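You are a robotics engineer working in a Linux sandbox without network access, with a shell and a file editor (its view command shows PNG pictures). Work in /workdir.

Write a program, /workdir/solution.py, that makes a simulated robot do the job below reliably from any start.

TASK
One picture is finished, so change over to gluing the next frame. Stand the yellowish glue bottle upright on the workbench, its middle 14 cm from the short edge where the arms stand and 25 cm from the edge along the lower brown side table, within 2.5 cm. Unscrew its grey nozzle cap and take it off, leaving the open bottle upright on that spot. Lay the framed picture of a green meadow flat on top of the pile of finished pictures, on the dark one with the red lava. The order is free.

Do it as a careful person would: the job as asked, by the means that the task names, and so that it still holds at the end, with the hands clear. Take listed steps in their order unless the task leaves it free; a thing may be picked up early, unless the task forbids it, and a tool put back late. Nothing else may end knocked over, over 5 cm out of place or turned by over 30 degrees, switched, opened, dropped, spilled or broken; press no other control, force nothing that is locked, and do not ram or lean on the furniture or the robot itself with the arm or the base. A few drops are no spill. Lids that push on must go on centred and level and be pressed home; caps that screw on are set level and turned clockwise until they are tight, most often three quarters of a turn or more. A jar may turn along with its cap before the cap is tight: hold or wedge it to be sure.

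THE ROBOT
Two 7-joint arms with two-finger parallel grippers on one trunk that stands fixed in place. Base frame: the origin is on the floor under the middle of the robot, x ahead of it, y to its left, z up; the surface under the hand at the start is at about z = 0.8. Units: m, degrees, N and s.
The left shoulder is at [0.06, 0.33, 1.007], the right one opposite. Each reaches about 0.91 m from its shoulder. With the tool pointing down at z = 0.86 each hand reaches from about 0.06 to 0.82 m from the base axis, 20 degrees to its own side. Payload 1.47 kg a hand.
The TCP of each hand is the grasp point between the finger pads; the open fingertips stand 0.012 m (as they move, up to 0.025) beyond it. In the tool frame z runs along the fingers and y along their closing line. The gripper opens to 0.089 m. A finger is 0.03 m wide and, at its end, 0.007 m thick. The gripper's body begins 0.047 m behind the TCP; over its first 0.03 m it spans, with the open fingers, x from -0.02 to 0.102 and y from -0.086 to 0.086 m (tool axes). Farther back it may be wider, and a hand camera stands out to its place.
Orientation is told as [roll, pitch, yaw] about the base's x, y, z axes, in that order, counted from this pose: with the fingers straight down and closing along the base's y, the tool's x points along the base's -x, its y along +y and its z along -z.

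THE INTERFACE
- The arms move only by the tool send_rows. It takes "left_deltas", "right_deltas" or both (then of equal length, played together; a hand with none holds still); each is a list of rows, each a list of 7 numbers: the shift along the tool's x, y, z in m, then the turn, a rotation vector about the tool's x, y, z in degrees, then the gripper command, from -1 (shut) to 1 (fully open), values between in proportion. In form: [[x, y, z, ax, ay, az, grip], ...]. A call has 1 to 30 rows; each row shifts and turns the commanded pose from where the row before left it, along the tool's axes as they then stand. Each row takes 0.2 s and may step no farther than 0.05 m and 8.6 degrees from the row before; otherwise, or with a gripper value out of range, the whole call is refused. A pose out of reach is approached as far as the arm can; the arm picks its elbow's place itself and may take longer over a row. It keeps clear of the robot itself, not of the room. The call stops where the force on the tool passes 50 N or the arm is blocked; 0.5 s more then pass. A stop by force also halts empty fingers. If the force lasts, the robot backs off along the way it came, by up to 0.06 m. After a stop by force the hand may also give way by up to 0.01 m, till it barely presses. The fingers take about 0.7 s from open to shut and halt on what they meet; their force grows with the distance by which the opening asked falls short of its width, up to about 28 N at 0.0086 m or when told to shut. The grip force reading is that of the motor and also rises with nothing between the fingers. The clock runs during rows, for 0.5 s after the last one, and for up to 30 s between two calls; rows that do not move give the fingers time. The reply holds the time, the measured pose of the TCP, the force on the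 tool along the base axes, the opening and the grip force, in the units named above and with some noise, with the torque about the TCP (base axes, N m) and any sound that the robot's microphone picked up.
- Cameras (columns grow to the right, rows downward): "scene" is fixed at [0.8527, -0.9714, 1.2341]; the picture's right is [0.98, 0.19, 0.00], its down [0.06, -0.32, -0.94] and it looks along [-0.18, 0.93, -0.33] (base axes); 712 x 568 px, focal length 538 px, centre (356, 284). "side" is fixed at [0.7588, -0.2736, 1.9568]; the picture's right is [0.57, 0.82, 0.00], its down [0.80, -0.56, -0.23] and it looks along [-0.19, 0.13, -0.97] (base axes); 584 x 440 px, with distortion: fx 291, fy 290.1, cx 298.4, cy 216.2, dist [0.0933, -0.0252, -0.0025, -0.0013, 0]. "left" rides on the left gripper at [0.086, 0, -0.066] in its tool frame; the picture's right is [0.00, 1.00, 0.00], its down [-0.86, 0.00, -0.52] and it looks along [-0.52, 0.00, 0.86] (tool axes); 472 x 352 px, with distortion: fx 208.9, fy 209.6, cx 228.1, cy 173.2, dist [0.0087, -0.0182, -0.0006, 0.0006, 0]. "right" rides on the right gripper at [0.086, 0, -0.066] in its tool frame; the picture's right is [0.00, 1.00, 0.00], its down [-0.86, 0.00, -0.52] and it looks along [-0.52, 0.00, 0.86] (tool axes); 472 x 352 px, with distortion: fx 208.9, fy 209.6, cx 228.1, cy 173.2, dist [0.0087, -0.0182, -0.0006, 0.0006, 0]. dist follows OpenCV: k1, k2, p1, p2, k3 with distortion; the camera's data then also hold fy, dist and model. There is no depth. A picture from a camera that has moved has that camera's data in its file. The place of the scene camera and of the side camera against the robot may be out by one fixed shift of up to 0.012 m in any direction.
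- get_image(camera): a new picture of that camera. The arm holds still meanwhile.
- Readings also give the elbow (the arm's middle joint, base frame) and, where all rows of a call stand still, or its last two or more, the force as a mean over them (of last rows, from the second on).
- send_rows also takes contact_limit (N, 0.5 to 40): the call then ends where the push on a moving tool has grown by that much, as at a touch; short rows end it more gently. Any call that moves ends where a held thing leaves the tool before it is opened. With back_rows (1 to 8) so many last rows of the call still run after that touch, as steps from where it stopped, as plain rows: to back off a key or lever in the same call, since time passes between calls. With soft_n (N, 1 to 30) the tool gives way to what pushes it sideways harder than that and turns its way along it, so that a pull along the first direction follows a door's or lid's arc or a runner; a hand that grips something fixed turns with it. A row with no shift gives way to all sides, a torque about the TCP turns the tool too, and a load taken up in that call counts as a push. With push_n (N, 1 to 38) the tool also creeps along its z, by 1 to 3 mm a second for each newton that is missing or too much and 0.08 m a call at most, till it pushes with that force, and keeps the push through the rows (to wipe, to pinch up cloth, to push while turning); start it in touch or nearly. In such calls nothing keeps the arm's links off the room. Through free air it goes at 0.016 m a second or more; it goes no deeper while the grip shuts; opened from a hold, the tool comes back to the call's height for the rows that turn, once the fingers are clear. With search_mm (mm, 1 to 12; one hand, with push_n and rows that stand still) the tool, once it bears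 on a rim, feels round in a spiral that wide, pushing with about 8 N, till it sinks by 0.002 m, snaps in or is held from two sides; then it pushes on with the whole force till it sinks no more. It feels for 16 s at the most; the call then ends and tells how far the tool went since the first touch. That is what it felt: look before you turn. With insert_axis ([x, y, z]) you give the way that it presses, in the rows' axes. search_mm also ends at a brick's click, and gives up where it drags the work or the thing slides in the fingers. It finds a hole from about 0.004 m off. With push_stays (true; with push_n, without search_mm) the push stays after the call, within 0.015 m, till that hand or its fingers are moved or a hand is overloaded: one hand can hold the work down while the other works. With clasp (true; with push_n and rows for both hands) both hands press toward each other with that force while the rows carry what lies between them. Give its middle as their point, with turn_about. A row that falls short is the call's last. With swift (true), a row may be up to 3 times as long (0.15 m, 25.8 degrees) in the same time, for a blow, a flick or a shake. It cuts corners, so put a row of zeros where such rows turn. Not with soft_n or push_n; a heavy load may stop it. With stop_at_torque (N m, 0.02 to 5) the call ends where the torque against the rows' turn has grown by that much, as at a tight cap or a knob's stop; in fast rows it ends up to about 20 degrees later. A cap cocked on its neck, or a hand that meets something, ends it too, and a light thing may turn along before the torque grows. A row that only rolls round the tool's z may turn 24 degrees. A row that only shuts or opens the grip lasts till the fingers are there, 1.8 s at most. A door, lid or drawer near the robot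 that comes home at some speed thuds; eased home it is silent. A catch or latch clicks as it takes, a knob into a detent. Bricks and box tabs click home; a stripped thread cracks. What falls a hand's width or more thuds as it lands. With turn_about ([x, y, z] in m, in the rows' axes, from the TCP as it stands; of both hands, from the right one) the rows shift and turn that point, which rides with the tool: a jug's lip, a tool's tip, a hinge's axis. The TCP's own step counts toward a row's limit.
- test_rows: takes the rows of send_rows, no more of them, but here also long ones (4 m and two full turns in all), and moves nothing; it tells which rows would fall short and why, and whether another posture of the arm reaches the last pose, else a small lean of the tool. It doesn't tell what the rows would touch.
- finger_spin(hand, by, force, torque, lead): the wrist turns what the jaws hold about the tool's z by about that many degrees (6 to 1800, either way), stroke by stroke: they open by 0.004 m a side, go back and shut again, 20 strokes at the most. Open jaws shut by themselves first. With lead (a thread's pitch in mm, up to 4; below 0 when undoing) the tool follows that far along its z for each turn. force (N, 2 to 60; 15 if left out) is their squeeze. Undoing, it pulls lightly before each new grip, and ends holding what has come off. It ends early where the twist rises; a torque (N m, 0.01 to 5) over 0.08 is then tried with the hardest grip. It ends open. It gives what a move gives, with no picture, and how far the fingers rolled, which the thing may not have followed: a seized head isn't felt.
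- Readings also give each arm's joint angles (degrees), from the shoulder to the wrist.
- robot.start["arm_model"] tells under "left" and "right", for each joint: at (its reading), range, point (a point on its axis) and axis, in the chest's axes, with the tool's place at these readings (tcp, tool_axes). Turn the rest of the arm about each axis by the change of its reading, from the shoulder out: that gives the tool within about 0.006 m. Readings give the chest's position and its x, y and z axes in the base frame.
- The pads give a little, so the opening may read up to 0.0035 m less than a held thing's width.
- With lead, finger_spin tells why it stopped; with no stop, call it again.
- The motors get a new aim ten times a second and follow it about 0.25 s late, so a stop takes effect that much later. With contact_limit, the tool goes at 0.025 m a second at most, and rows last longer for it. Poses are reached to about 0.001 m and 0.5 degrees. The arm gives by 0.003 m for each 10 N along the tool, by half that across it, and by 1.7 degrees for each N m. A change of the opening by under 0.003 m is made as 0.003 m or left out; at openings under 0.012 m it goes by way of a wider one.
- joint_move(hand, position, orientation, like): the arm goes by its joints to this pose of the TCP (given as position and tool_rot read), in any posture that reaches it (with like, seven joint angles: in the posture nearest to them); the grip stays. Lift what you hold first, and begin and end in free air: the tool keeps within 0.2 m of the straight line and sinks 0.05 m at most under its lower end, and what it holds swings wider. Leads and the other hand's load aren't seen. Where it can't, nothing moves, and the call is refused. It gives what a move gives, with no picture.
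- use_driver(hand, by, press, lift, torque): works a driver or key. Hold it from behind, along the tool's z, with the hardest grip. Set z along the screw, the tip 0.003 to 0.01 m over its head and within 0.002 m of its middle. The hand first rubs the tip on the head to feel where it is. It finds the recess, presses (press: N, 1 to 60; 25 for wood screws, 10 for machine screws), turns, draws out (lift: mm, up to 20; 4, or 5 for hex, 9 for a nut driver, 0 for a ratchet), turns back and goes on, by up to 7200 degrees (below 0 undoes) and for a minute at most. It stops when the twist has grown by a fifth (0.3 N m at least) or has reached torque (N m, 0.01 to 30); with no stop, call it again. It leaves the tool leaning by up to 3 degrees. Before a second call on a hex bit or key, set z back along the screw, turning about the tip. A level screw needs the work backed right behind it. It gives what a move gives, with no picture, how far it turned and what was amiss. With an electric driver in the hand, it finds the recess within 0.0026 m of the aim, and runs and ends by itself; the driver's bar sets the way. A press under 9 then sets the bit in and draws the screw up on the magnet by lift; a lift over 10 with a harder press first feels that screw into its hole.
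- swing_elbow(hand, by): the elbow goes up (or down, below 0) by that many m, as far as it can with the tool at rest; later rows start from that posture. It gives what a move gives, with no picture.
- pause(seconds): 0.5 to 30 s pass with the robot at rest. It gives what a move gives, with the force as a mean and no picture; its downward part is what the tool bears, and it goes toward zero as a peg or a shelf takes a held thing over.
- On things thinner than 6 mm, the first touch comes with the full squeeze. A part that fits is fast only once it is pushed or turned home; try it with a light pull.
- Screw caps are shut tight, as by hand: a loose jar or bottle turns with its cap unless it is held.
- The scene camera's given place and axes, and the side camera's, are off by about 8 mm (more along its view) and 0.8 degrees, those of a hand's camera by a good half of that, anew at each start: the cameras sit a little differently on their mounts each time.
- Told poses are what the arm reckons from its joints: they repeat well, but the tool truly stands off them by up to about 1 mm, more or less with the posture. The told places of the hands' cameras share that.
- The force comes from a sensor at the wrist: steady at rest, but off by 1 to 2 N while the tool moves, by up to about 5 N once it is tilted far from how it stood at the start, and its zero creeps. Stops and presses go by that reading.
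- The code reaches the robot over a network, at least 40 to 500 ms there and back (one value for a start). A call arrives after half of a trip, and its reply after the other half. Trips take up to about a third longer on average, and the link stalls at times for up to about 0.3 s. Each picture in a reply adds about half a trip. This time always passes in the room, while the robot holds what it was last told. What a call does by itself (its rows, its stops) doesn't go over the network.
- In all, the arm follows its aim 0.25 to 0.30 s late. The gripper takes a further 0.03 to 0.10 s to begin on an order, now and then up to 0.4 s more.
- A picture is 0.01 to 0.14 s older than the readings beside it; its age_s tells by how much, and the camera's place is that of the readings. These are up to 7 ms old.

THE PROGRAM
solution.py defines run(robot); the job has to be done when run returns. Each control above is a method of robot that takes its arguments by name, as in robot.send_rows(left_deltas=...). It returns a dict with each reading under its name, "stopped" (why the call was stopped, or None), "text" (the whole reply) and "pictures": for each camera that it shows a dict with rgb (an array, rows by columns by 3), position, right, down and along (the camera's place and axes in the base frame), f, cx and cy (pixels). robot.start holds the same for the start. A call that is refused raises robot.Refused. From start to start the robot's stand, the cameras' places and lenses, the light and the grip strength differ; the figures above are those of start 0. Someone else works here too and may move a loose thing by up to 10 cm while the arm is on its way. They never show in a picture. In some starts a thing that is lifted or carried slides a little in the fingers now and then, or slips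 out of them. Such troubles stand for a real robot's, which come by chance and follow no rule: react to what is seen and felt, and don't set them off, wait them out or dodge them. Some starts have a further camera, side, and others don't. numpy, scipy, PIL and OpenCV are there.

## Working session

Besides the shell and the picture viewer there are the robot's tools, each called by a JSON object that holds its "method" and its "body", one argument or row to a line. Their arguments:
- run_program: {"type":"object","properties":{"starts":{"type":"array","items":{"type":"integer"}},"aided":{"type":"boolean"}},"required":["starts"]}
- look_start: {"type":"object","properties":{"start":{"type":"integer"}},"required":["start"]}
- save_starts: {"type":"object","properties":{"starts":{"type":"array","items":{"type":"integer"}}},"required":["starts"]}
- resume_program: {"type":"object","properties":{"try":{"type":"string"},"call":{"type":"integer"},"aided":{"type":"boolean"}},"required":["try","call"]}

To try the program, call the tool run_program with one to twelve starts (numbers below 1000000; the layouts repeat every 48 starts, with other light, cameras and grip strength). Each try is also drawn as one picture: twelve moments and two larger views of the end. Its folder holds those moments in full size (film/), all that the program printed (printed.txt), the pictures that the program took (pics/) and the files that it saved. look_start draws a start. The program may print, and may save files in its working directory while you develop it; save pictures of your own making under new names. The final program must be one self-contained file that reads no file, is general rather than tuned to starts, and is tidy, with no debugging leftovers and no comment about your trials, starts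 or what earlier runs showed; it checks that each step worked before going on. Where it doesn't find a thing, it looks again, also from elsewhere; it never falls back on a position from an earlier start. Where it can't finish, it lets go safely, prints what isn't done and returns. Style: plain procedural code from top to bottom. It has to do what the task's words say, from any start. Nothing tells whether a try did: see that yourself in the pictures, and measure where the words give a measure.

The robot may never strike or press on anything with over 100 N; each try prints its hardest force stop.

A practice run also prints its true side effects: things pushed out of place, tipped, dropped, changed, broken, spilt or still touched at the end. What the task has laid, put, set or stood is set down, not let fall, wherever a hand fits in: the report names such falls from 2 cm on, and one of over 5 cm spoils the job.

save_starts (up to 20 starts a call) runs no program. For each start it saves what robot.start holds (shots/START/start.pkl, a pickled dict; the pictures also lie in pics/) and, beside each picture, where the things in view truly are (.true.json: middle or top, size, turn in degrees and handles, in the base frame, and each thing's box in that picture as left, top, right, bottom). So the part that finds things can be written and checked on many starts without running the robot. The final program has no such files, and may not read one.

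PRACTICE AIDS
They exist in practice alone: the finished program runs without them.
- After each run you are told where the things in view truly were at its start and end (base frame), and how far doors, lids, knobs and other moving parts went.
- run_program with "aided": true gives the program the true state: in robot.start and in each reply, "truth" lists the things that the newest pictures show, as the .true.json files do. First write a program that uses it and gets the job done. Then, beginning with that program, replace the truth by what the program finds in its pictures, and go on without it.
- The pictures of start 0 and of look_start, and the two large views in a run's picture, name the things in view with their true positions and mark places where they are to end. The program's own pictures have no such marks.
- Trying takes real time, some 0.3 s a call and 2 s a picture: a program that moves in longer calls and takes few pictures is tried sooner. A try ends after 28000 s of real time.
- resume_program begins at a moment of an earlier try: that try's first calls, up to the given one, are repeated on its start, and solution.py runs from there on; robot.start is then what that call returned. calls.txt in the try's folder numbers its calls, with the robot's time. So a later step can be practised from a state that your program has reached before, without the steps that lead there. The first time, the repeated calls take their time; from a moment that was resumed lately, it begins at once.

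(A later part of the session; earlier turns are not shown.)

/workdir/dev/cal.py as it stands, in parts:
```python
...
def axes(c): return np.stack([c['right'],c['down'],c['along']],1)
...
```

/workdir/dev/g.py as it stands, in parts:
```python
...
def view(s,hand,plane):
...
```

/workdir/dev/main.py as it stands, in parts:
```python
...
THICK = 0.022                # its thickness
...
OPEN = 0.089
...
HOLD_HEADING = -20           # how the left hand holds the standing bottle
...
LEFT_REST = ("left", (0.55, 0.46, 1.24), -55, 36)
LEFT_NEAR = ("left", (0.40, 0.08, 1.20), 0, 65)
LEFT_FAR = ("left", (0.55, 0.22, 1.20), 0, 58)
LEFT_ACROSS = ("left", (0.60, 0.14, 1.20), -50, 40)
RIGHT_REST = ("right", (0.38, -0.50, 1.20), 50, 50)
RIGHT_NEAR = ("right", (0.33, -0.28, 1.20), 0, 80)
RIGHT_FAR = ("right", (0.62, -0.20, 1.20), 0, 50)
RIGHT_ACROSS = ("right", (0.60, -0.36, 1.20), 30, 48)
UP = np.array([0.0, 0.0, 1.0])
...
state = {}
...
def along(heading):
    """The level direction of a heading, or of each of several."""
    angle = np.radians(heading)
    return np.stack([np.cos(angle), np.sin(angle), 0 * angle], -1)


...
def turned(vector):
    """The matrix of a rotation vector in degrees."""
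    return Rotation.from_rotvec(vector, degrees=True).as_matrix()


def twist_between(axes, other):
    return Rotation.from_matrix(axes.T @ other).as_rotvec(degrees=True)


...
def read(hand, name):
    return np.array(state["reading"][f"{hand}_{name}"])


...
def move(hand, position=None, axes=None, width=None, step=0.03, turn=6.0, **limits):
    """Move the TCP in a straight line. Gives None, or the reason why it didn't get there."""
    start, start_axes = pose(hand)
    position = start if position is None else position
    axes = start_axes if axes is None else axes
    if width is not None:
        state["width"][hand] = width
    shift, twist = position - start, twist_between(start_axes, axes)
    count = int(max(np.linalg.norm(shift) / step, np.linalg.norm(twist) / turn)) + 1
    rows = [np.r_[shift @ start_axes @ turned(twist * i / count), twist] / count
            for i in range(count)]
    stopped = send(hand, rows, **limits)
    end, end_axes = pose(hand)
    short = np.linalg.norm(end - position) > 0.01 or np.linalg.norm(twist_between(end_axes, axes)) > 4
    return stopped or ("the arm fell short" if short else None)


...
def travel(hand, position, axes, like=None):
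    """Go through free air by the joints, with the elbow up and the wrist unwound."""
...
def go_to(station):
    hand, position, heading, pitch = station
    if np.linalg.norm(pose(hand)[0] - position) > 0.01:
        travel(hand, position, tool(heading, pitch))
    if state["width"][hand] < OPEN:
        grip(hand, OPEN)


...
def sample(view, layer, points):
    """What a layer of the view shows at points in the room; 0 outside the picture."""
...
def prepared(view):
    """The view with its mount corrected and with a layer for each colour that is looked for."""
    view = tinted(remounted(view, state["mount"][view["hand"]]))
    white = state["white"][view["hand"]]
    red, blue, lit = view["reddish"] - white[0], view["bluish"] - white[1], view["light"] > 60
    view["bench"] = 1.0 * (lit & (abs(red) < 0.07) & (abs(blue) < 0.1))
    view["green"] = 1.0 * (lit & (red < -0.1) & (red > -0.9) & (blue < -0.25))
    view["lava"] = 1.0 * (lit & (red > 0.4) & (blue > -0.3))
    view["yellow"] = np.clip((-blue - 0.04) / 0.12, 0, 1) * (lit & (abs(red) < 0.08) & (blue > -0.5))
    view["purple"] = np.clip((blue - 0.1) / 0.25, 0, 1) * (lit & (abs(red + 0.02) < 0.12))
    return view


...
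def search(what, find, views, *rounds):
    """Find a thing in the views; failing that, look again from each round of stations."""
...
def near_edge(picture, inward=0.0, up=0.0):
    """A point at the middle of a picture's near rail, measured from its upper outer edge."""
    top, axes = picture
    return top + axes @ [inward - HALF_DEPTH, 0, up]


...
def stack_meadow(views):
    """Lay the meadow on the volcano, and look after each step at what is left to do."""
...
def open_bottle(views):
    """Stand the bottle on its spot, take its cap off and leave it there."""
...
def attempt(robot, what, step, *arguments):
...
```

```bash
cd /workdir && sed -n 330,640p dev/main.py
```

```text
def look(hand):
    return prepared(snapshot(hand))


def look_from(*stations):
    views = []
    for station in stations:
        go_to(station)
        views.append(look(station[0]))
    return views


def survey():
    """Look over the bench from several places and calibrate the cameras with these views."""
    views = [make_view(hand, picture) for hand, picture in state["robot"].start["pictures"].items()
             if hand in ("left", "right")]
    for station in (RIGHT_NEAR, RIGHT_REST, RIGHT_ACROSS, LEFT_REST, LEFT_FAR, LEFT_ACROSS, RIGHT_FAR):
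        go_to(station)
        views.append(snapshot(station[0]))
    calibrate(views)
    learn_bench_tint(views)
    return [prepared(view) for view in views[-7:]]


def search(what, find, views, *rounds):
    """Find a thing in the views; failing that, look again from each round of stations."""
    found = find(views) if views else None
    for stations in rounds:
        if found is None:
            found = find(look_from(*stations))
    if found is None:
        raise RuntimeError(f"{what} can't be found")
    return found


def climb(score, steps):
    """The change, from no change on, that gives the highest score."""
    change = np.zeros(len(steps))
    for scale in (1, 0.4):
        simplex = change + np.vstack([0 * change, np.eye(len(steps)) * scale])
        change = minimize(lambda x: -score(x * steps), change, method="Nelder-Mead",
                          options=dict(initial_simplex=simplex, xatol=0.02, fatol=1e-4)).x
    return change * steps


def biggest_patch(mask):
    count, labels, stats, _ = cv2.connectedComponentsWithStats(mask.astype(np.uint8))
    if count < 2:
        return np.zeros(mask.shape, bool)
    return labels == 1 + np.argmax(stats[1:, cv2.CC_STAT_AREA])


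# ------------------------------------------------------------------ finding the spot

def straight_edge(run, offset):
    """Slope and intercept of the line that most outline points lie on, and their number."""
    best = (0.0, 0.0, 0)
    for slope in np.arange(-0.2, 0.2, 0.004):
        rest = offset - slope * run
        near = abs(rest[:, None] - rest[None, :]) < 0.003
        members = near[np.argmax(near.sum(1))]
        if members.sum() > max(best[2], 2):
            best = (*np.polyfit(run[members], offset[members], 1), members.sum())
    return best


def spot_in(view):
    """The bottle's spot, measured from the bench's near edge and its edge at the side table."""
    xs, ys = np.arange(0.05, 0.7, 0.002), np.arange(-0.8, 0.1, 0.002)
    points = grid(xs, ys, BENCH)
    light, top = sample(view, "light", points), sample(view, "bench", points) > 0.5
    if top.sum() < 5000:
        return None
    top &= light > 0.7 * np.percentile(light[top], 75)
    top = biggest_patch(cv2.morphologyEx(top.astype(np.uint8), cv2.MORPH_OPEN, np.ones((5, 5))))
    free = cv2.erode(sample(view, "free", points), np.ones((7, 7)), borderValue=0) > 0.5
    lines = []
    for mask, inside, run, offset in ((top, free, ys, xs), (top.T, free.T, xs, ys)):
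        first = mask.argmax(0)
        real = mask.any(0) & inside[first, np.arange(len(run))]
        if real.sum() < 60:
            return None
        lines.append(straight_edge(run[real], offset[first[real]] - 0.001))
    (near_slope, near_x, near_count), (side_slope, side_y, side_count) = lines
    if min(near_count, side_count) < 60 or abs(near_slope + side_slope) > 0.05:
        return None
    x, y = np.linalg.solve([[1, -near_slope], [-side_slope, 1]],
                           [near_x + EDGE_BAND + FROM_NEAR_EDGE * np.hypot(1, near_slope),
                            side_y + FROM_SIDE_EDGE * np.hypot(1, side_slope)])
    return np.array([x, y, BENCH])


def find_spot(views):
    spots = [spot for spot in map(spot_in, views) if spot is not None]
    return np.median(spots, 0) if spots else None


# ------------------------------------------------------------------ finding the pictures

def colour_middle(views, colour):
    """Roughly where the biggest patch of a colour lies on the bench."""
    points = grid(np.arange(0.2, 1.15, 0.005), np.arange(-0.5, 0.55, 0.005), BENCH + 0.08)
    shown = np.max([sample(view, colour, points) for view in views], 0) > 0.5
    patch = shown & biggest_patch(cv2.dilate(shown.astype(np.uint8), np.ones((3, 3))))
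    return points[patch].mean(0) if patch.sum() > 80 else None


def outline():
    """Points round a framed picture's top, in its own axes, and their outward normals."""
    points, normals = [], []
    for heading, out, wide in ((0, HALF_DEPTH, HALF_WIDTH), (90, HALF_WIDTH, HALF_DEPTH)):
        for normal in (along(heading), -along(heading)):
            steps = np.linspace(0.015 - wide, wide - 0.015, int(wide / 0.004))
            points.append(normal * out + np.outer(steps, np.cross(UP, normal)))
            normals.append(np.tile(normal, (len(steps), 1)))
    return np.vstack(points), np.vstack(normals)


def rail_contrast(views, top, axes):
    """How well the views show a dark rail, inside and outside, round a picture placed so."""
    points, normals = outline()
    points, normals = top + points @ axes.T, normals @ axes.T
    brighter = np.array([-normals, normals]) * 0.0025
    scores = []
    for view in views:
        facing = ((view["position"] - points) * normals).sum(1, keepdims=True) > 0
        edges = np.array([points - RAIL * normals, points - facing * THICK * axes[:, 2]])
        light, dark = sample(view, "light", np.array([edges + brighter, edges - brighter]))
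        scores.append(np.tanh((light - dark) / 70) * (light * dark > 0))
    return np.mean(scores)


def search_rail(views, planes, cell=0.003):
    """The place on one of the planes whose outline best follows the edges in the views."""
    span = np.arange(-0.37, 0.37, cell)
    size = int(np.hypot(HALF_DEPTH, HALF_WIDTH) / cell) + 2
    points, normals = outline()
    stencils = {}
    for heading in range(-44, 45, 2):
        axes = turned(heading * UP)
        stencils[heading] = np.zeros((2 * size + 1, 2 * size + 1, 2), np.float32)
        for inset, sign in ((0, 1), (RAIL, -1)):
            i, j, _ = (np.round((points - inset * normals) @ axes.T / cell).astype(int) + size).T
            stencils[heading][i, j] += sign * (normals @ axes.T)[:, :2]
    best = (-np.inf,)
    for middle, lean in planes:
        plane = middle + grid(span, span, 0.0) @ lean.T
        slopes = np.zeros((len(span), len(span), 2), np.float32)
        for view in views:
            free = cv2.erode(sample(view, "free", plane), np.ones((5, 5))) > 0.99
            slope = np.stack(np.gradient(sample(view, "light", plane)), -1) * free[..., None]
            slopes += slope / (np.linalg.norm(slope, axis=-1, keepdims=True) + 12)
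        for heading, stencil in stencils.items():
            _, score, _, (j, i) = cv2.minMaxLoc(cv2.matchTemplate(slopes, stencil, cv2.TM_CCORR))
            if score > best[0]:
                best = (score, plane[i + size, j + size], lean @ turned(heading * UP))
    return best[1:]


def find_picture(views, colour):
    """The middle of the top of the picture with that colour, and its axes.

    Their x runs along the picture's short side, away from the robot, and their z is its normal.
    The picture is first taken to lie level; where that doesn't fit well, to lean.
    """
    seed = colour_middle(views, colour)
    if seed is None:
        return None
    ring = seed + 0.2 * along(np.arange(0, 360, 10.0))
    views = sorted(views, key=lambda view: np.linalg.norm(view["position"] - seed)
                   - 2 * sample(view, "free", ring).mean())[:3]
    heights = BENCH + np.arange(THICK, 0.13, THICK / 2)
    for leans, enough in (([0], 0.3), ([-20, -10, 0, 10, 20], 0.2)):
        top, axes = search_rail(views, [(np.r_[seed[:2], z], turned([x, y, 0]))
                                        for z in heights for x in leans for y in leans])
        change = climb(lambda c: rail_contrast(views, top + c[:3], turned(c[3:]) @ axes)
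                       - 0.004 * np.hypot(c[3], c[4]), np.repeat([0.003, 1.0], 3))
        top, axes = top + change[:3], turned(change[3:]) @ axes
        if rail_contrast(views, top, axes) > enough:
            return top, axes if tilt_of(axes[:, 2]) > 2.5 else turned(heading_of(axes[:, 0]) * UP)
    return None


def locate_picture(colour, views=()):
    return search(f"the {colour} picture", lambda views: find_picture(views, colour), views,
                  (LEFT_ACROSS, RIGHT_ACROSS, RIGHT_FAR), (LEFT_FAR, LEFT_NEAR, LEFT_REST, RIGHT_FAR))


def has_moved(view, picture, colour):
    """Whether the view clearly shows the picture somewhere else than where it was."""
    top, axes = picture
    seed = colour_middle([view], colour)
    if seed is None or tilt_of(axes[:, 2]) > 1:
        return False
    now, now_axes = search_rail([view], [(np.r_[seed[:2], top[2]], np.eye(3))])
    return (np.linalg.norm(now - top) > 0.01
            and rail_contrast([view], now, now_axes) > rail_contrast([view], top, axes) + 0.05)


# ------------------------------------------------------------------ finding the bottle

def bottle_match(views, middle, axis):
    """How well the views show the yellow glue and the purple nozzle of a bottle placed so."""
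    middle, axis = middle[..., None, :], axis[..., None, :]
    body = middle + axis * np.linspace(-0.05, 0.025, 6)[:, None]
    nozzle = middle + axis * np.linspace(0.076, 0.112, 7)[:, None]
    ends = middle + axis * np.array([[0.06], [0.122]])
    glue = cap = 0
    for view in views:
        across = unit(np.cross(axis, middle - view["position"]))

        def flanks(layer, line, offset):
            return (sample(view, layer, line + across * offset)
                    + sample(view, layer, line - across * offset)).mean(-1) / 2

        glue += (flanks("yellow", body, 0.012) + flanks("yellow", body, 0.026)
                 + flanks("yellow", body, 0.030) - flanks("yellow", body, 0.034)
                 - 2 * flanks("yellow", body, 0.040)) / 3
        cap += (flanks("purple", nozzle, 0.0015) - flanks("purple", nozzle, 0.010)
                - 0.2 * flanks("purple", ends, 0.0))
    return glue / len(views), cap / len(views)


def shows_bottle(view, middle, axis):
    return min(bottle_match([view], middle, axis)) > 0.3


def fit_bottle(views, middles, axes):
    """The capped bottle's middle and axis, refined from the best of the guesses, or None."""
    middles, axes = (array.reshape(-1, 3) for array in np.broadcast_arrays(middles, axes))
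    if not len(middles):
        return None
    best = np.argmax(np.minimum(*bottle_match(views, middles, axes)))
    sideways = np.linalg.svd(axes[best][None])[2][1:]

    def placed(change):
        return middles[best] + change[:3], unit(axes[best] + change[3:] @ sideways)

    found = placed(climb(lambda c: sum(bottle_match(views, *placed(c))) - (c[2] / 0.05) ** 2,
                         np.repeat([0.004, 0.05], (3, 2))))
    return found if any(shows_bottle(view, *found) for view in views) else None


def find_bottle(views):
    """The middle and the axis of the capped bottle, which may lie or stand on the bench."""
    fits = []
    for z, axes in ((RADIUS, along(np.arange(0, 360, 5.0))), (HALF_HEIGHT + 0.088, UP[None])):
        plane = grid(np.arange(0.12, 0.95, 0.002), np.arange(-0.5, 0.55, 0.002), BENCH + z)
        purple = np.max([sample(view, "purple", plane) for view in views], 0)
        thin = cv2.GaussianBlur(purple, (0, 0), 1.5) - cv2.GaussianBlur(purple, (0, 0), 5)
        nozzles = plane[(thin == maximum_filter(thin, 3)) & (thin > 0.1)]
        fits.append(fit_bottle(views, nozzles[:, None] - 0.088 * axes, axes))
    return max(filter(None, fits), key=lambda fit: sum(bottle_match(views, *fit)), default=None)


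def sight_held_bottle():
    """Look down from three sides with the right hand on the bottle that the left one holds."""
    position, axes = pose("left")
    travel("right", np.r_[position[:2], BENCH + 0.31], tool(CAP_HEADING + 180, 90))
    views = [look("right")]
    for _ in range(2):
        roll("right", 90)
        views.append(look("right"))
    slides = np.arange(-0.03, 0.031, 0.005)
    middles = position + grid(slides, slides, 0.0)[..., [0, 2, 1]] @ axes.T
    leans = np.array([turned(angle * axes[:, 1]) @ UP for angle in range(-30, 31, 5)])
    return fit_bottle(views, middles[..., None, :], leans), views


# ------------------------------------------------------------------ the picture

def near_edge(picture, inward=0.0, up=0.0):
    """A point at the middle of a picture's near rail, measured from its upper outer edge."""
    top, axes = picture
    return top + axes @ [inward - HALF_DEPTH, 0, up]


def lift_meadow(meadow, volcano):
    """Slip the right hand's fingers over and under the near rail, shut them and lift."""
    axes = meadow[1]
    hold = near_edge(meadow, BITE, -THICK / 2)
    slanted = axes @ edge_tool(SKEW, 22)
    ready = hold - 0.055 * slanted[:, 2]
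    if hold[2] < BENCH + 0.045:
        raise RuntimeError("the meadow picture lies too low to get a finger under it")
    if np.linalg.norm((ready - WRIST * slanted[:, 2])[:2] - RIGHT_SHOULDER) < 0.28:
        raise RuntimeError("the meadow picture lies too near to take it with the elbow up")
    go_to(LEFT_REST)
    travel("right", ready + 0.15 * UP, slanted, like=[50, 55, -10, 75, -110, 40, 45])
    for position in (ready, hold):
        view = look("left")
        if has_moved(view, meadow, "green") or has_moved(view, volcano, "lava"):
            return False
        if move("right", position, slanted, width=0.05, contact_limit=4):
            return False
    move("right", hold + 0.012 * UP, axes @ edge_tool(SKEW, 16), width=0.036, step=0.004)
    move("right", hold + 0.025 * UP, axes @ edge_tool(SKEW, 9), width=0.0, step=0.003)
    height = max(hold[2] + 0.025, volcano[0][2] + THICK / 2 + 0.038)
    stopped = move("right", np.r_[hold[:2], height], edge_tool(heading_of(axes[:, 0]) + SKEW, 0),
                   step=0.005, turn=2)
    return not stopped and holds("right", THICK)


def lay_meadow(volcano):
    """Carry the held picture low over to the pile, lower it till it rests and let go."""
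    goal = near_edge(volcano, BITE - OVERHANG, THICK / 2)
    level = edge_tool(heading_of(volcano[1][:, 0]) + SKEW, 0)
    stopped = move("right", np.r_[goal[:2], pose("right")[0][2]], level, step=0.015, turn=2)
    if stopped or not holds("right", THICK):
```

```bash
cd /workdir && sed -n 640,900p dev/main.py; cat dev/wrap.py; cat dev/mk.sh
```

```text
    if stopped or not holds("right", THICK):
        return
    move("right", goal - 0.008 * UP, step=0.002, contact_limit=2)
    if pose("right")[0][2] < goal[2] + 0.015:
        move("right", goal, width=0.036)
        shift_by("right", -0.03 * level[:, 2], step=0.01)


def push_meadow(meadow, volcano):
    """Push the overhanging picture home with both fingertips."""
    start, end = (tool(heading_of(picture[1][:, 0]), 45) for picture in (meadow, volcano))
    behind = near_edge(meadow, -0.045, -0.013)
    travel("right", behind + 0.12 * UP, start, like=[20, 35, -15, 100, 0, -15, 10])
    if not (move("right", behind + 0.04 * UP, width=OPEN) or move("right", behind, contact_limit=5)):
        move("right", near_edge(meadow, -0.02, -0.013), step=0.005)
        move("right", near_edge(volcano, -0.019, THICK - 0.013), end, step=0.005, contact_limit=15)


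def offset_on_pile(meadow, volcano):
    """How far the meadow lies beyond and beside the volcano's middle; None if it isn't on it."""
    beyond, beside, above = (meadow[0] - volcano[0]) @ volcano[1]
    askew = wrap(heading_of(meadow[1][:, 0]) - heading_of(volcano[1][:, 0]), 180)
    flat = abs(above - THICK) < 0.01 and tilt_of(meadow[1][:, 2]) < 4 and abs(askew) < 12
    return (beyond, beside) if flat else None


def stack_meadow(views):
    """Lay the meadow on the volcano, and look after each step at what is left to do."""
    volcano = None
    for _ in range(7):
        meadow = locate_picture("green", views)
        if volcano is None or np.linalg.norm(meadow[0] - volcano[0]) > 0.33:
            volcano = locate_picture("lava", views)
        offset = offset_on_pile(meadow, volcano)
        if offset and offset[0] > -0.012 and np.hypot(*offset) < 0.03:
            return
        if offset and abs(offset[1]) < 0.012 - 0.2 * offset[0]:
            push_meadow(meadow, volcano)
        elif lift_meadow(meadow, volcano):
            lay_meadow(volcano)
        withdraw("right")
        views = look_from(RIGHT_FAR, LEFT_REST, LEFT_FAR, LEFT_ACROSS)
    raise RuntimeError("the meadow picture doesn't come to lie on the volcano picture")


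# ------------------------------------------------------------------ the bottle

def grasp_lying(hand, middle, axis):
    """Take the lying bottle from above, after a close look, with the camera toward its cap."""
    axes = tool(heading_of(axis), 90 + HOLD_PITCH)
    travel(hand, middle + 0.19 * UP, tool(heading_of(axis), 90))
    views = [look(hand)]
    move(hand, middle + axes @ [0.02, 0, -0.1], axes, width=OPEN)
    views.append(look(hand))
    found = find_bottle(views)
    if not found or np.linalg.norm(found[0] - middle) > 0.03 or not shows_bottle(views[1], *found):
        return False
    middle, axis = found
    rise = 90 - tilt_of(axis)
    if rise > 45:
        return False
    axes = tool(heading_of(axis), 90 + HOLD_PITCH - (rise if abs(rise) > 6 else 0))
    hold = middle + 0.005 * axis
    hold[2] = BENCH + RADIUS + 0.004 if hold[2] < BENCH + RADIUS + 0.008 else hold[2]
    if move(hand, hold - 0.06 * axes[:, 2], axes) or move(hand, hold, step=0.01, contact_limit=5):
        return False
    grip(hand, 0)
    return holds(hand, 2 * RADIUS)


def grasp_standing(middle):
    """Close the left hand round the middle of the standing bottle."""
    axes = tool(HOLD_HEADING, HOLD_PITCH)
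    hold = np.r_[middle[:2], BENCH + HALF_HEIGHT] - 0.006 * along(HOLD_HEADING)
    if np.linalg.norm(pose("left")[0] - hold) > 0.04:
        travel("left", hold - 0.09 * axes[:, 2] + 0.2 * UP, axes, like=[83, 30, -20, 119, -123, 52, 159])
        move("left", hold - 0.09 * axes[:, 2] + 0.02 * UP)
    if move("left", hold, axes, step=0.01, contact_limit=5):
        return False
    grip("left", 0)
    return holds("left", 2 * RADIUS)


def carry(hand, spot):
    """Carry the held bottle low to over the spot, and turn the hand to its holding heading."""
    position, axes = pose(hand)
    start = position + 0.04 * UP
    end = spot + (0.08 if axes[2, 2] < -0.5 else 0.1) * UP
    swing = wrap(HOLD_HEADING - heading_of(axes[:, 1]) - 90)
    wrist = read(hand, "joint angles")[6] * (1 if hand == "left" else -1)
    swing = min(swing + np.array([-360, 0, 360]), key=lambda angle: abs(wrist + angle))
    for part in (0, 1) if abs(swing) < 120 else (0, 0.5, 1):
        if move(hand, start + part * (end - start), turned(part * swing * UP) @ axes):
            return False
    return holds(hand, 2 * RADIUS)


def set_upright(spot):
    """Turn the held bottle upright, see how it sits in the hand, and stand it on the spot."""
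    for pitch in (55, HOLD_PITCH) if pose("left")[1][2, 2] < -0.5 else ():
        if move("left", spot + 0.09 * UP, tool(HOLD_HEADING, pitch), turn=4):
            return False
    position, axes = pose("left")
    middle, axis = sight_held_bottle()[0] or (position, UP)
    if not holds("left", 2 * RADIUS):
        return False
    lean = np.cross(axis, UP) @ along(HOLD_HEADING + 90)
    righted = turned(np.clip(np.degrees(lean) if abs(lean) > 0.08 else 0, -7, 35) * along(HOLD_HEADING + 90))
    x, y, _ = spot + righted @ (position - middle)
    if move("left", np.array([x, y, position[2]]), righted @ axes, step=0.01):
        return False
    if not move("left", np.array([x, y, BENCH + 0.048]), step=0.002, contact_limit=3):
        return False
    grip("left", OPEN)
    return True


def stand_bottle(spot):
    """Stand the bottle on the spot and keep hold of it. Gives its middle and views from above."""
    for _ in range(7):
        rest_hands()
        middle, axis = search("the glue bottle", find_bottle, (),
                              (RIGHT_NEAR, RIGHT_REST, LEFT_NEAR), (LEFT_REST, LEFT_FAR, RIGHT_ACROSS))
        go_to(RIGHT_REST)
        if tilt_of(axis) < 45:
            held = grasp_standing(middle)
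        elif np.linalg.norm(middle[:2] - LEFT_SHOULDER) < LEFT_REACH:
            held = grasp_lying("left", middle, axis)
        else:
            go_to(LEFT_REST)
            if grasp_lying("right", middle, axis):
                carry("right", spot + [-0.02, 0.04, 0])
            continue
        if held and carry("left", spot) and set_upright(spot) and grasp_standing(spot):
            found, views = sight_held_bottle()
            if found and tilt_of(found[1]) < 10 and np.linalg.norm((found[0] - spot)[:2]) < 0.012:
                return found[0] + 0.09 * (found[1] - UP), views
    raise RuntimeError("the bottle doesn't come to stand on its spot")


# ------------------------------------------------------------------ the cap

def free_place(views, middle):
    """A bare place on the bench beside the bottle, away from the hand that holds it."""
    disc = np.vstack([radius * along(np.arange(0, 360, 15.0)) for radius in (0.01, 0.03, 0.05)])
    places = np.r_[middle[:2], BENCH] + 0.13 * along(HOLD_HEADING + np.array([15.0, -10, 40, -35]))
    bare = [np.max([sample(view, "bench", place + disc) for view in views], 0).mean() for place in places]
    return places[np.argmax(np.minimum(bare, 0.95))]


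def unwind_right(heading):
    roll("right", unwound("right", heading) - read("right", "joint angles")[6])


def seat_on_cap(middle):
    """Unwind the open right hand and lower it round the cap, till its palm touches the nozzle."""
    touch = np.r_[middle[:2], BENCH + NOZZLE_TIP - PALM]
    unwind_right(CAP_HEADING)
    move("right", np.r_[middle[:2], min(pose("right")[0][2], touch[2] + 0.04)],
         tool(CAP_HEADING, 90), width=0.055)
    touched = move("right", touch - 0.008 * UP, step=0.003, contact_limit=2)
    if not touched or pose("right")[0][2] > touch[2] + 0.02:
        raise RuntimeError("the cap isn't where it was seen")
    shift_by("right", 0.002 * UP)


def loosen_cap(middle):
    """Break the cap loose with brisk strokes; where the fingers slip, bear down on it as well."""
    for press in (0, 0.010, 0.013, 0.015, 0.015, 0.015, 0.015, 0.015):
        seat_on_cap(middle)
        send("right", [[0, 0, press / 3, 0, 0, 0]] * 3)
        grip("right", 0)
        if not holds("right", COLLAR):
            raise RuntimeError("the fingers don't meet the cap's collar")
        before = read("right", "moment")[2]
        stopped = send("right", [[0, 0, -0.0002, 0, 0, -24]] * 6 + [[0, 0, 0, 0, 0, -3]] * 4)
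        loose = not stopped and abs(read("right", "moment")[2] - before) < 0.15
        grip("right", 0.055)
        send("right", [[0, 0, -press - 0.003, 0, 0, 0]])
        if loose:
            return
    raise RuntimeError("the cap doesn't come loose")


def take_cap_off(middle):
    """Spin the loosened cap off its thread and lift it clear of the neck."""
    for _ in range(5):
        seat_on_cap(middle)
        stopped = act("finger_spin", hand="right", by=-600, force=22, lead=-3, torque=1.0)
        if stopped and "come off" in stopped:
            grip("right", 0)
            resisted = shift_by("right", 0.03 * UP, step=0.005, contact_limit=5)
            if not (resisted and holds("right", COLLAR)):
                return
        grip("right", 0.055)
        shift_by("right", 0.003 * UP)
    raise RuntimeError("the cap doesn't come off its thread")


def put_cap_down(place):
    """Stand the held cap on the bench. Tells whether it stayed in the fingers till there."""
    if holds("right", COLLAR):
        move("right", np.r_[place[:2], pose("right")[0][2]])
    if holds("right", COLLAR):
        unwind_right(HOLD_HEADING)
    if holds("right", COLLAR):
        move("right", place + 0.05 * UP, tool(HOLD_HEADING, 90))
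    held = holds("right", COLLAR)
    withdraw("right")
    return held


def check_open_bottle(spot):
    """Make sure by two views that the bottle stands on the spot without its cap."""
    views = look_from(RIGHT_NEAR, RIGHT_REST)
    offsets = np.arange(-0.06, 0.061, 0.002)
    middles = spot + grid(offsets, offsets, HALF_HEIGHT).reshape(-1, 3)
    glue, cap = bottle_match(views, middles, np.broadcast_to(UP, middles.shape))
    best = np.argmax(glue)
    if glue[best] < 0.3 or np.linalg.norm((middles[best] - spot)[:2]) > 0.025:
        raise RuntimeError("the bottle isn't seen standing on its spot")
    if cap[best] > 0.25:
        raise RuntimeError("the cap is still on the bottle")


def open_bottle(views):
    """Stand the bottle on its spot, take its cap off and leave it there."""
    spot = search("the bench's corner", find_spot, views[:1], (RIGHT_NEAR,), (RIGHT_REST, LEFT_NEAR))
    middle, views = stand_bottle(spot)
    loosen_cap(middle)
    for _ in range(3):
        take_cap_off(middle)
        if put_cap_down(free_place(views, middle)) or not sight_held_bottle()[0]:
            break
    grip("left", OPEN)
    rest_hands()
    check_open_bottle(spot)


# ------------------------------------------------------------------ the job

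def attempt(robot, what, step, *arguments):
    try:
        step(*arguments)
    except (RuntimeError, robot.Refused) as trouble:
        print(f"Not done: {what} ({trouble})")
        return False
    return True


def run(robot):
    state.update(robot=robot, reading=robot.start, width={"left": OPEN, "right": OPEN})
    views = survey()
    done = []
    for what, step in (("laying the meadow picture on the pile", stack_meadow),
                       ("standing the bottle on its spot and opening it", open_bottle)):
        done.append(attempt(robot, what, step, views))
        done.append(attempt(robot, "drawing the hands clear", rest_hands))
    if all(done):
        print("Done: the meadow picture lies on the pile and the open bottle stands on its spot.")


# ======== development logging only
import pickle as _pk, time as _tm, sys as _sys
np.set_printoptions(precision=4, suppress=True, linewidth=250)
_log = open("log.txt", "w")
_T = {}
def _p(*a): print(*a, file=_log, flush=True)
def _truth(r):
    for t in r.get("truth", []):
        if "centre" in t and "yaw" in t:
            k = (t["centre"], t["yaw"], t.get("tilt"))
            if t["name"] != "board offcut" and t["name"] in _T and k != _T[t["name"]] or t["name"] not in _T and t["name"] in ("glue bottle", "nozzle cap", "framed meadow picture", "framed volcano picture"): _p("        >", t["name"], k)
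            _T[t["name"]] = k
_shots = []
class _Proxy:
    def __init__(s, r): s.r = r; s.start = r.start; s.Refused = r.Refused; s.n = 0; _truth(r.start)
    def __getattr__(s, name):
        def call(**kw):
            who = [f.f_code.co_name for f in (_sys._getframe(i) for i in range(1, 8)) if f.f_code.co_name not in ("call", "<listcomp>", "<genexpr>", "act", "send", "move", "shift_by", "snapshot", "look", "travel", "grip", "go_to", "roll")][0]
            try: r = getattr(s.r, name)(**kw)
            except s.Refused as e: _p("REFUSED", name, who, kw, e); raise
            s.n += 1
            if name == "get_image":
                _truth(r); _shots.append((s.n, who, kw["camera"], r["pictures"][kw["camera"]], dict(_T))); _p(s.n, who, "image", kw["camera"], "#%d" % (len(_shots) - 1))
            else:
                h = kw.get("hand") or ("left" if "left_deltas" in kw else "right")
                _p(s.n, who, name[:5], h[0], "t%.0f" % r["clock"], r[h + "_position"], r[h + "_tool_rot"], "F", r[h + "_force"], "M", r[h + "_moment"], "o", r[h + "_opening"], r[h + "_grasp_force"], "q", [round(q) for q in r[h + "_joint angles"]], ("STOP " + r["stopped"][:70]) if r["stopped"] else "", " ".join(l for l in r["text"].split("\n") if l.startswith(("fingers rolled", "sound", "heard"))))
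                _truth(r)
            return r
        return call
def _watch(name, show):
    f = globals()[name]
    def g(*a, **k):
        t = _tm.time(); r = f(*a, **k); _p("    =", name, show(r, *a), "%.1fs" % (_tm.time() - t)); return r
    globals()[name] = g
_watch("find_picture", lambda r, v, c: (c, r and (r[0] - 0.011 * UP, round(heading_of(r[1][:, 0]) - 90, 1), round(tilt_of(r[1][:, 2]), 1), np.array([rail_contrast([w], *r) for w in v]).round(2))))
_watch("has_moved", lambda r, v, p, c: (c, r, round(rail_contrast([v], *p), 2)))
_watch("fit_bottle", lambda r, v, *a: r and (r[0], round(heading_of(r[1])), round(tilt_of(r[1]), 1), np.array([bottle_match([w], *r) for w in v]).round(2).tolist()))
_watch("find_spot", lambda r, v: r)
_watch("free_place", lambda r, *a: r)
_watch("calibrate", lambda r, v: [np.r_[m[:3] * 1000, m[3:]].round(1).tolist() for m in state["mount"].values()])
_run = run
def run(robot):
    try: _run(_Proxy(robot))
    finally: _pk.dump(dict(shots=_shots, start=robot.start, mount=state.get("mount"), white=state.get("white")), open("shots.pkl", "wb"))
#!/bin/bash
cd /workdir
if [ -z "$1" ]; then cat dev/main.py dev/wrap.py > solution.py; else (cat dev/main.py dev/wrap.py; sed "s|PLAN_HERE|$1|" dev/inject.py) > solution.py; fi
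python3 -c "import ast;ast.parse(open('solution.py').read())"
```

```bash
cd /workdir && cp dev/main.py dev/main_v3.py && python3 - <<'EOF'
import re
s = open('dev/main.py').read()
def rep(a, b):
    global s
    assert s.count(a) == 1, (a, s.count(a))
    s = s.replace(a, b)
rep('''    return [prepared(view) for view in views[-7:]]
''', '''    state["survey"] = [prepared(view) for view in views[-7:]]
''')
rep('''def stack_meadow(views):
    """Lay the meadow on the volcano, and look after each step at what is left to do."""
    volcano = None
''', '''def stack_meadow():
    """Lay the meadow on the volcano, and look after each step at what is left to do."""
    views, volcano = state["survey"], None
''')
rep('''def open_bottle(views):
    """Stand the bottle on its spot, take its cap off and leave it there."""
    spot = search("the bench's corner", find_spot, views[:1], (RIGHT_NEAR,), (RIGHT_REST, LEFT_NEAR))
''', '''def open_bottle():
    """Stand the bottle on its spot, take its cap off and leave it there."""
    spot = search("the bench's corner", find_spot, state["survey"][:1],
                  (RIGHT_NEAR,), (RIGHT_REST, LEFT_NEAR))
''')
i = s.index('def attempt(robot')
s = s[:i] + '''def attempt(what, step):
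    """Do a step of the job, or print why it isn't done."""
    try:
        step()
    except (RuntimeError, state["robot"].Refused) as trouble:
        print(f"Not done: {what} ({trouble})")
        return False
    return True


def run(robot):
    state.update(robot=robot, reading=robot.start, width={"left": OPEN, "right": OPEN})
    if not attempt("looking over the bench, and so the whole job", survey):
        return
    done = []
    for what, step in (("laying the meadow picture on the pile", stack_meadow),
                       ("standing the bottle on its spot and opening it", open_bottle)):
        done.append(attempt(what, step))
        done.append(attempt("drawing the hands clear", rest_hands))
    if all(done):
        print("Done: the meadow picture lies on the pile and the open bottle stands on its spot.")
'''
rep('''    short = np.linalg.norm(end - position) > 0.01 or np.linalg.norm(twist_between(end_axes, axes)) > 4
    return stopped or ("the arm fell short" if short else None)
''', '''    gap, angle = np.linalg.norm(end - position), np.linalg.norm(twist_between(end_axes, axes))
    return stopped or ("the arm fell short" if gap > 0.01 or angle > 4 else None)
''')
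rep('''    lean = np.cross(axis, UP) @ along(HOLD_HEADING + 90)
    righted = turned(np.clip(np.degrees(lean) if abs(lean) > 0.08 else 0, -7, 35) * along(HOLD_HEADING + 90))
''', '''    hinge = along(HOLD_HEADING + 90)
    lean = np.cross(axis, UP) @ hinge
    righted = turned(np.clip(np.degrees(lean) if abs(lean) > 0.08 else 0, -7, 35) * hinge)
''')
rep('''        travel("left", hold - 0.09 * axes[:, 2] + 0.2 * UP, axes, like=[83, 30, -20, 119, -123, 52, 159])
        move("left", hold - 0.09 * axes[:, 2] + 0.02 * UP)
''', '''        behind = hold - 0.09 * axes[:, 2]
        travel("left", behind + 0.2 * UP, axes, like=[83, 30, -20, 119, -123, 52, 159])
        move("left", behind + 0.02 * UP)
''')
rep('''    bare = [np.max([sample(view, "bench", place + disc) for view in views], 0).mean() for place in places]
''', '''    bare = [np.max([sample(view, "bench", place + disc) for view in views], 0).mean()
            for place in places]
''')
open('dev/main.py', 'w').write(s)
EOF
awk 'length>100{print FILENAME": "FNR": "length}' dev/main.py; python3 -m pyflakes dev/main.py 2>&1 | head; python3 - <<'EOF'
import ast,re
s=open('/workdir/dev/main.py').read()
t=ast.parse(s)
names=[n.name for n in t.body if isinstance(n,ast.FunctionDef)]+[x.id for n in t.body if isinstance(n,ast.Assign) for x in n.targets]
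for n in names:
    if len(re.findall(r'\b'+n+r'\b',s))<2: print("unused",n)
EOF
```

```text
dev/main.py: 327: 101
dev/main.py: 348: 103
dev/main.py: 517: 102
dev/main.py: 653: 101
dev/main.py: 764: 103
python3.13: No module named pyflakes
```

```bash
cd /workdir && python3 - <<'EOF'
s = open('dev/main.py').read()
def rep(a, b):
    global s
    assert s.count(a) == 1, (a, s.count(a))
    s = s.replace(a, b)
rep('''    view["yellow"] = np.clip((-blue - 0.04) / 0.12, 0, 1) * (lit & (abs(red) < 0.08) & (blue > -0.5))
''', '''    view["yellow"] = (np.clip((-blue - 0.04) / 0.12, 0, 1)
                      * (lit & (abs(red) < 0.08) & (blue > -0.5)))
''')
rep('''    for station in (RIGHT_NEAR, RIGHT_REST, RIGHT_ACROSS, LEFT_REST, LEFT_FAR, LEFT_ACROSS, RIGHT_FAR):
        go_to(station)
''', '''    stations = (RIGHT_NEAR, RIGHT_REST, RIGHT_ACROSS, LEFT_REST, LEFT_FAR, LEFT_ACROSS, RIGHT_FAR)
    for station in stations:
        go_to(station)
''')
rep("views[-7:]]", "views[-len(stations):]]")
rep('''                  (LEFT_ACROSS, RIGHT_ACROSS, RIGHT_FAR), (LEFT_FAR, LEFT_NEAR, LEFT_REST, RIGHT_FAR))
''', '''                  (LEFT_ACROSS, RIGHT_ACROSS, RIGHT_FAR),
                  (LEFT_FAR, LEFT_NEAR, LEFT_REST, RIGHT_FAR))
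''')
rep('''    if not (move("right", behind + 0.04 * UP, width=OPEN) or move("right", behind, contact_limit=5)):
        move("right", near_edge(meadow, -0.02, -0.013), step=0.005)
        move("right", near_edge(volcano, -0.019, THICK - 0.013), end, step=0.005, contact_limit=15)
''', '''    if move("right", behind + 0.04 * UP, width=OPEN) or move("right", behind, contact_limit=5):
        return
    move("right", near_edge(meadow, -0.02, -0.013), step=0.005)
    move("right", near_edge(volcano, -0.019, THICK - 0.013), end, step=0.005, contact_limit=15)
''')
rep('''                              (RIGHT_NEAR, RIGHT_REST, LEFT_NEAR), (LEFT_REST, LEFT_FAR, RIGHT_ACROSS))
''', '''                              (RIGHT_NEAR, RIGHT_REST, LEFT_NEAR),
                              (LEFT_REST, LEFT_FAR, RIGHT_ACROSS))
''')
open('dev/main.py', 'w').write(s)
EOF
awk 'length>100{print FILENAME": "FNR": "length}' dev/main.py; cp dev/main.py solution.py; python3 -c "import solution"
```

```text
(no output)
```

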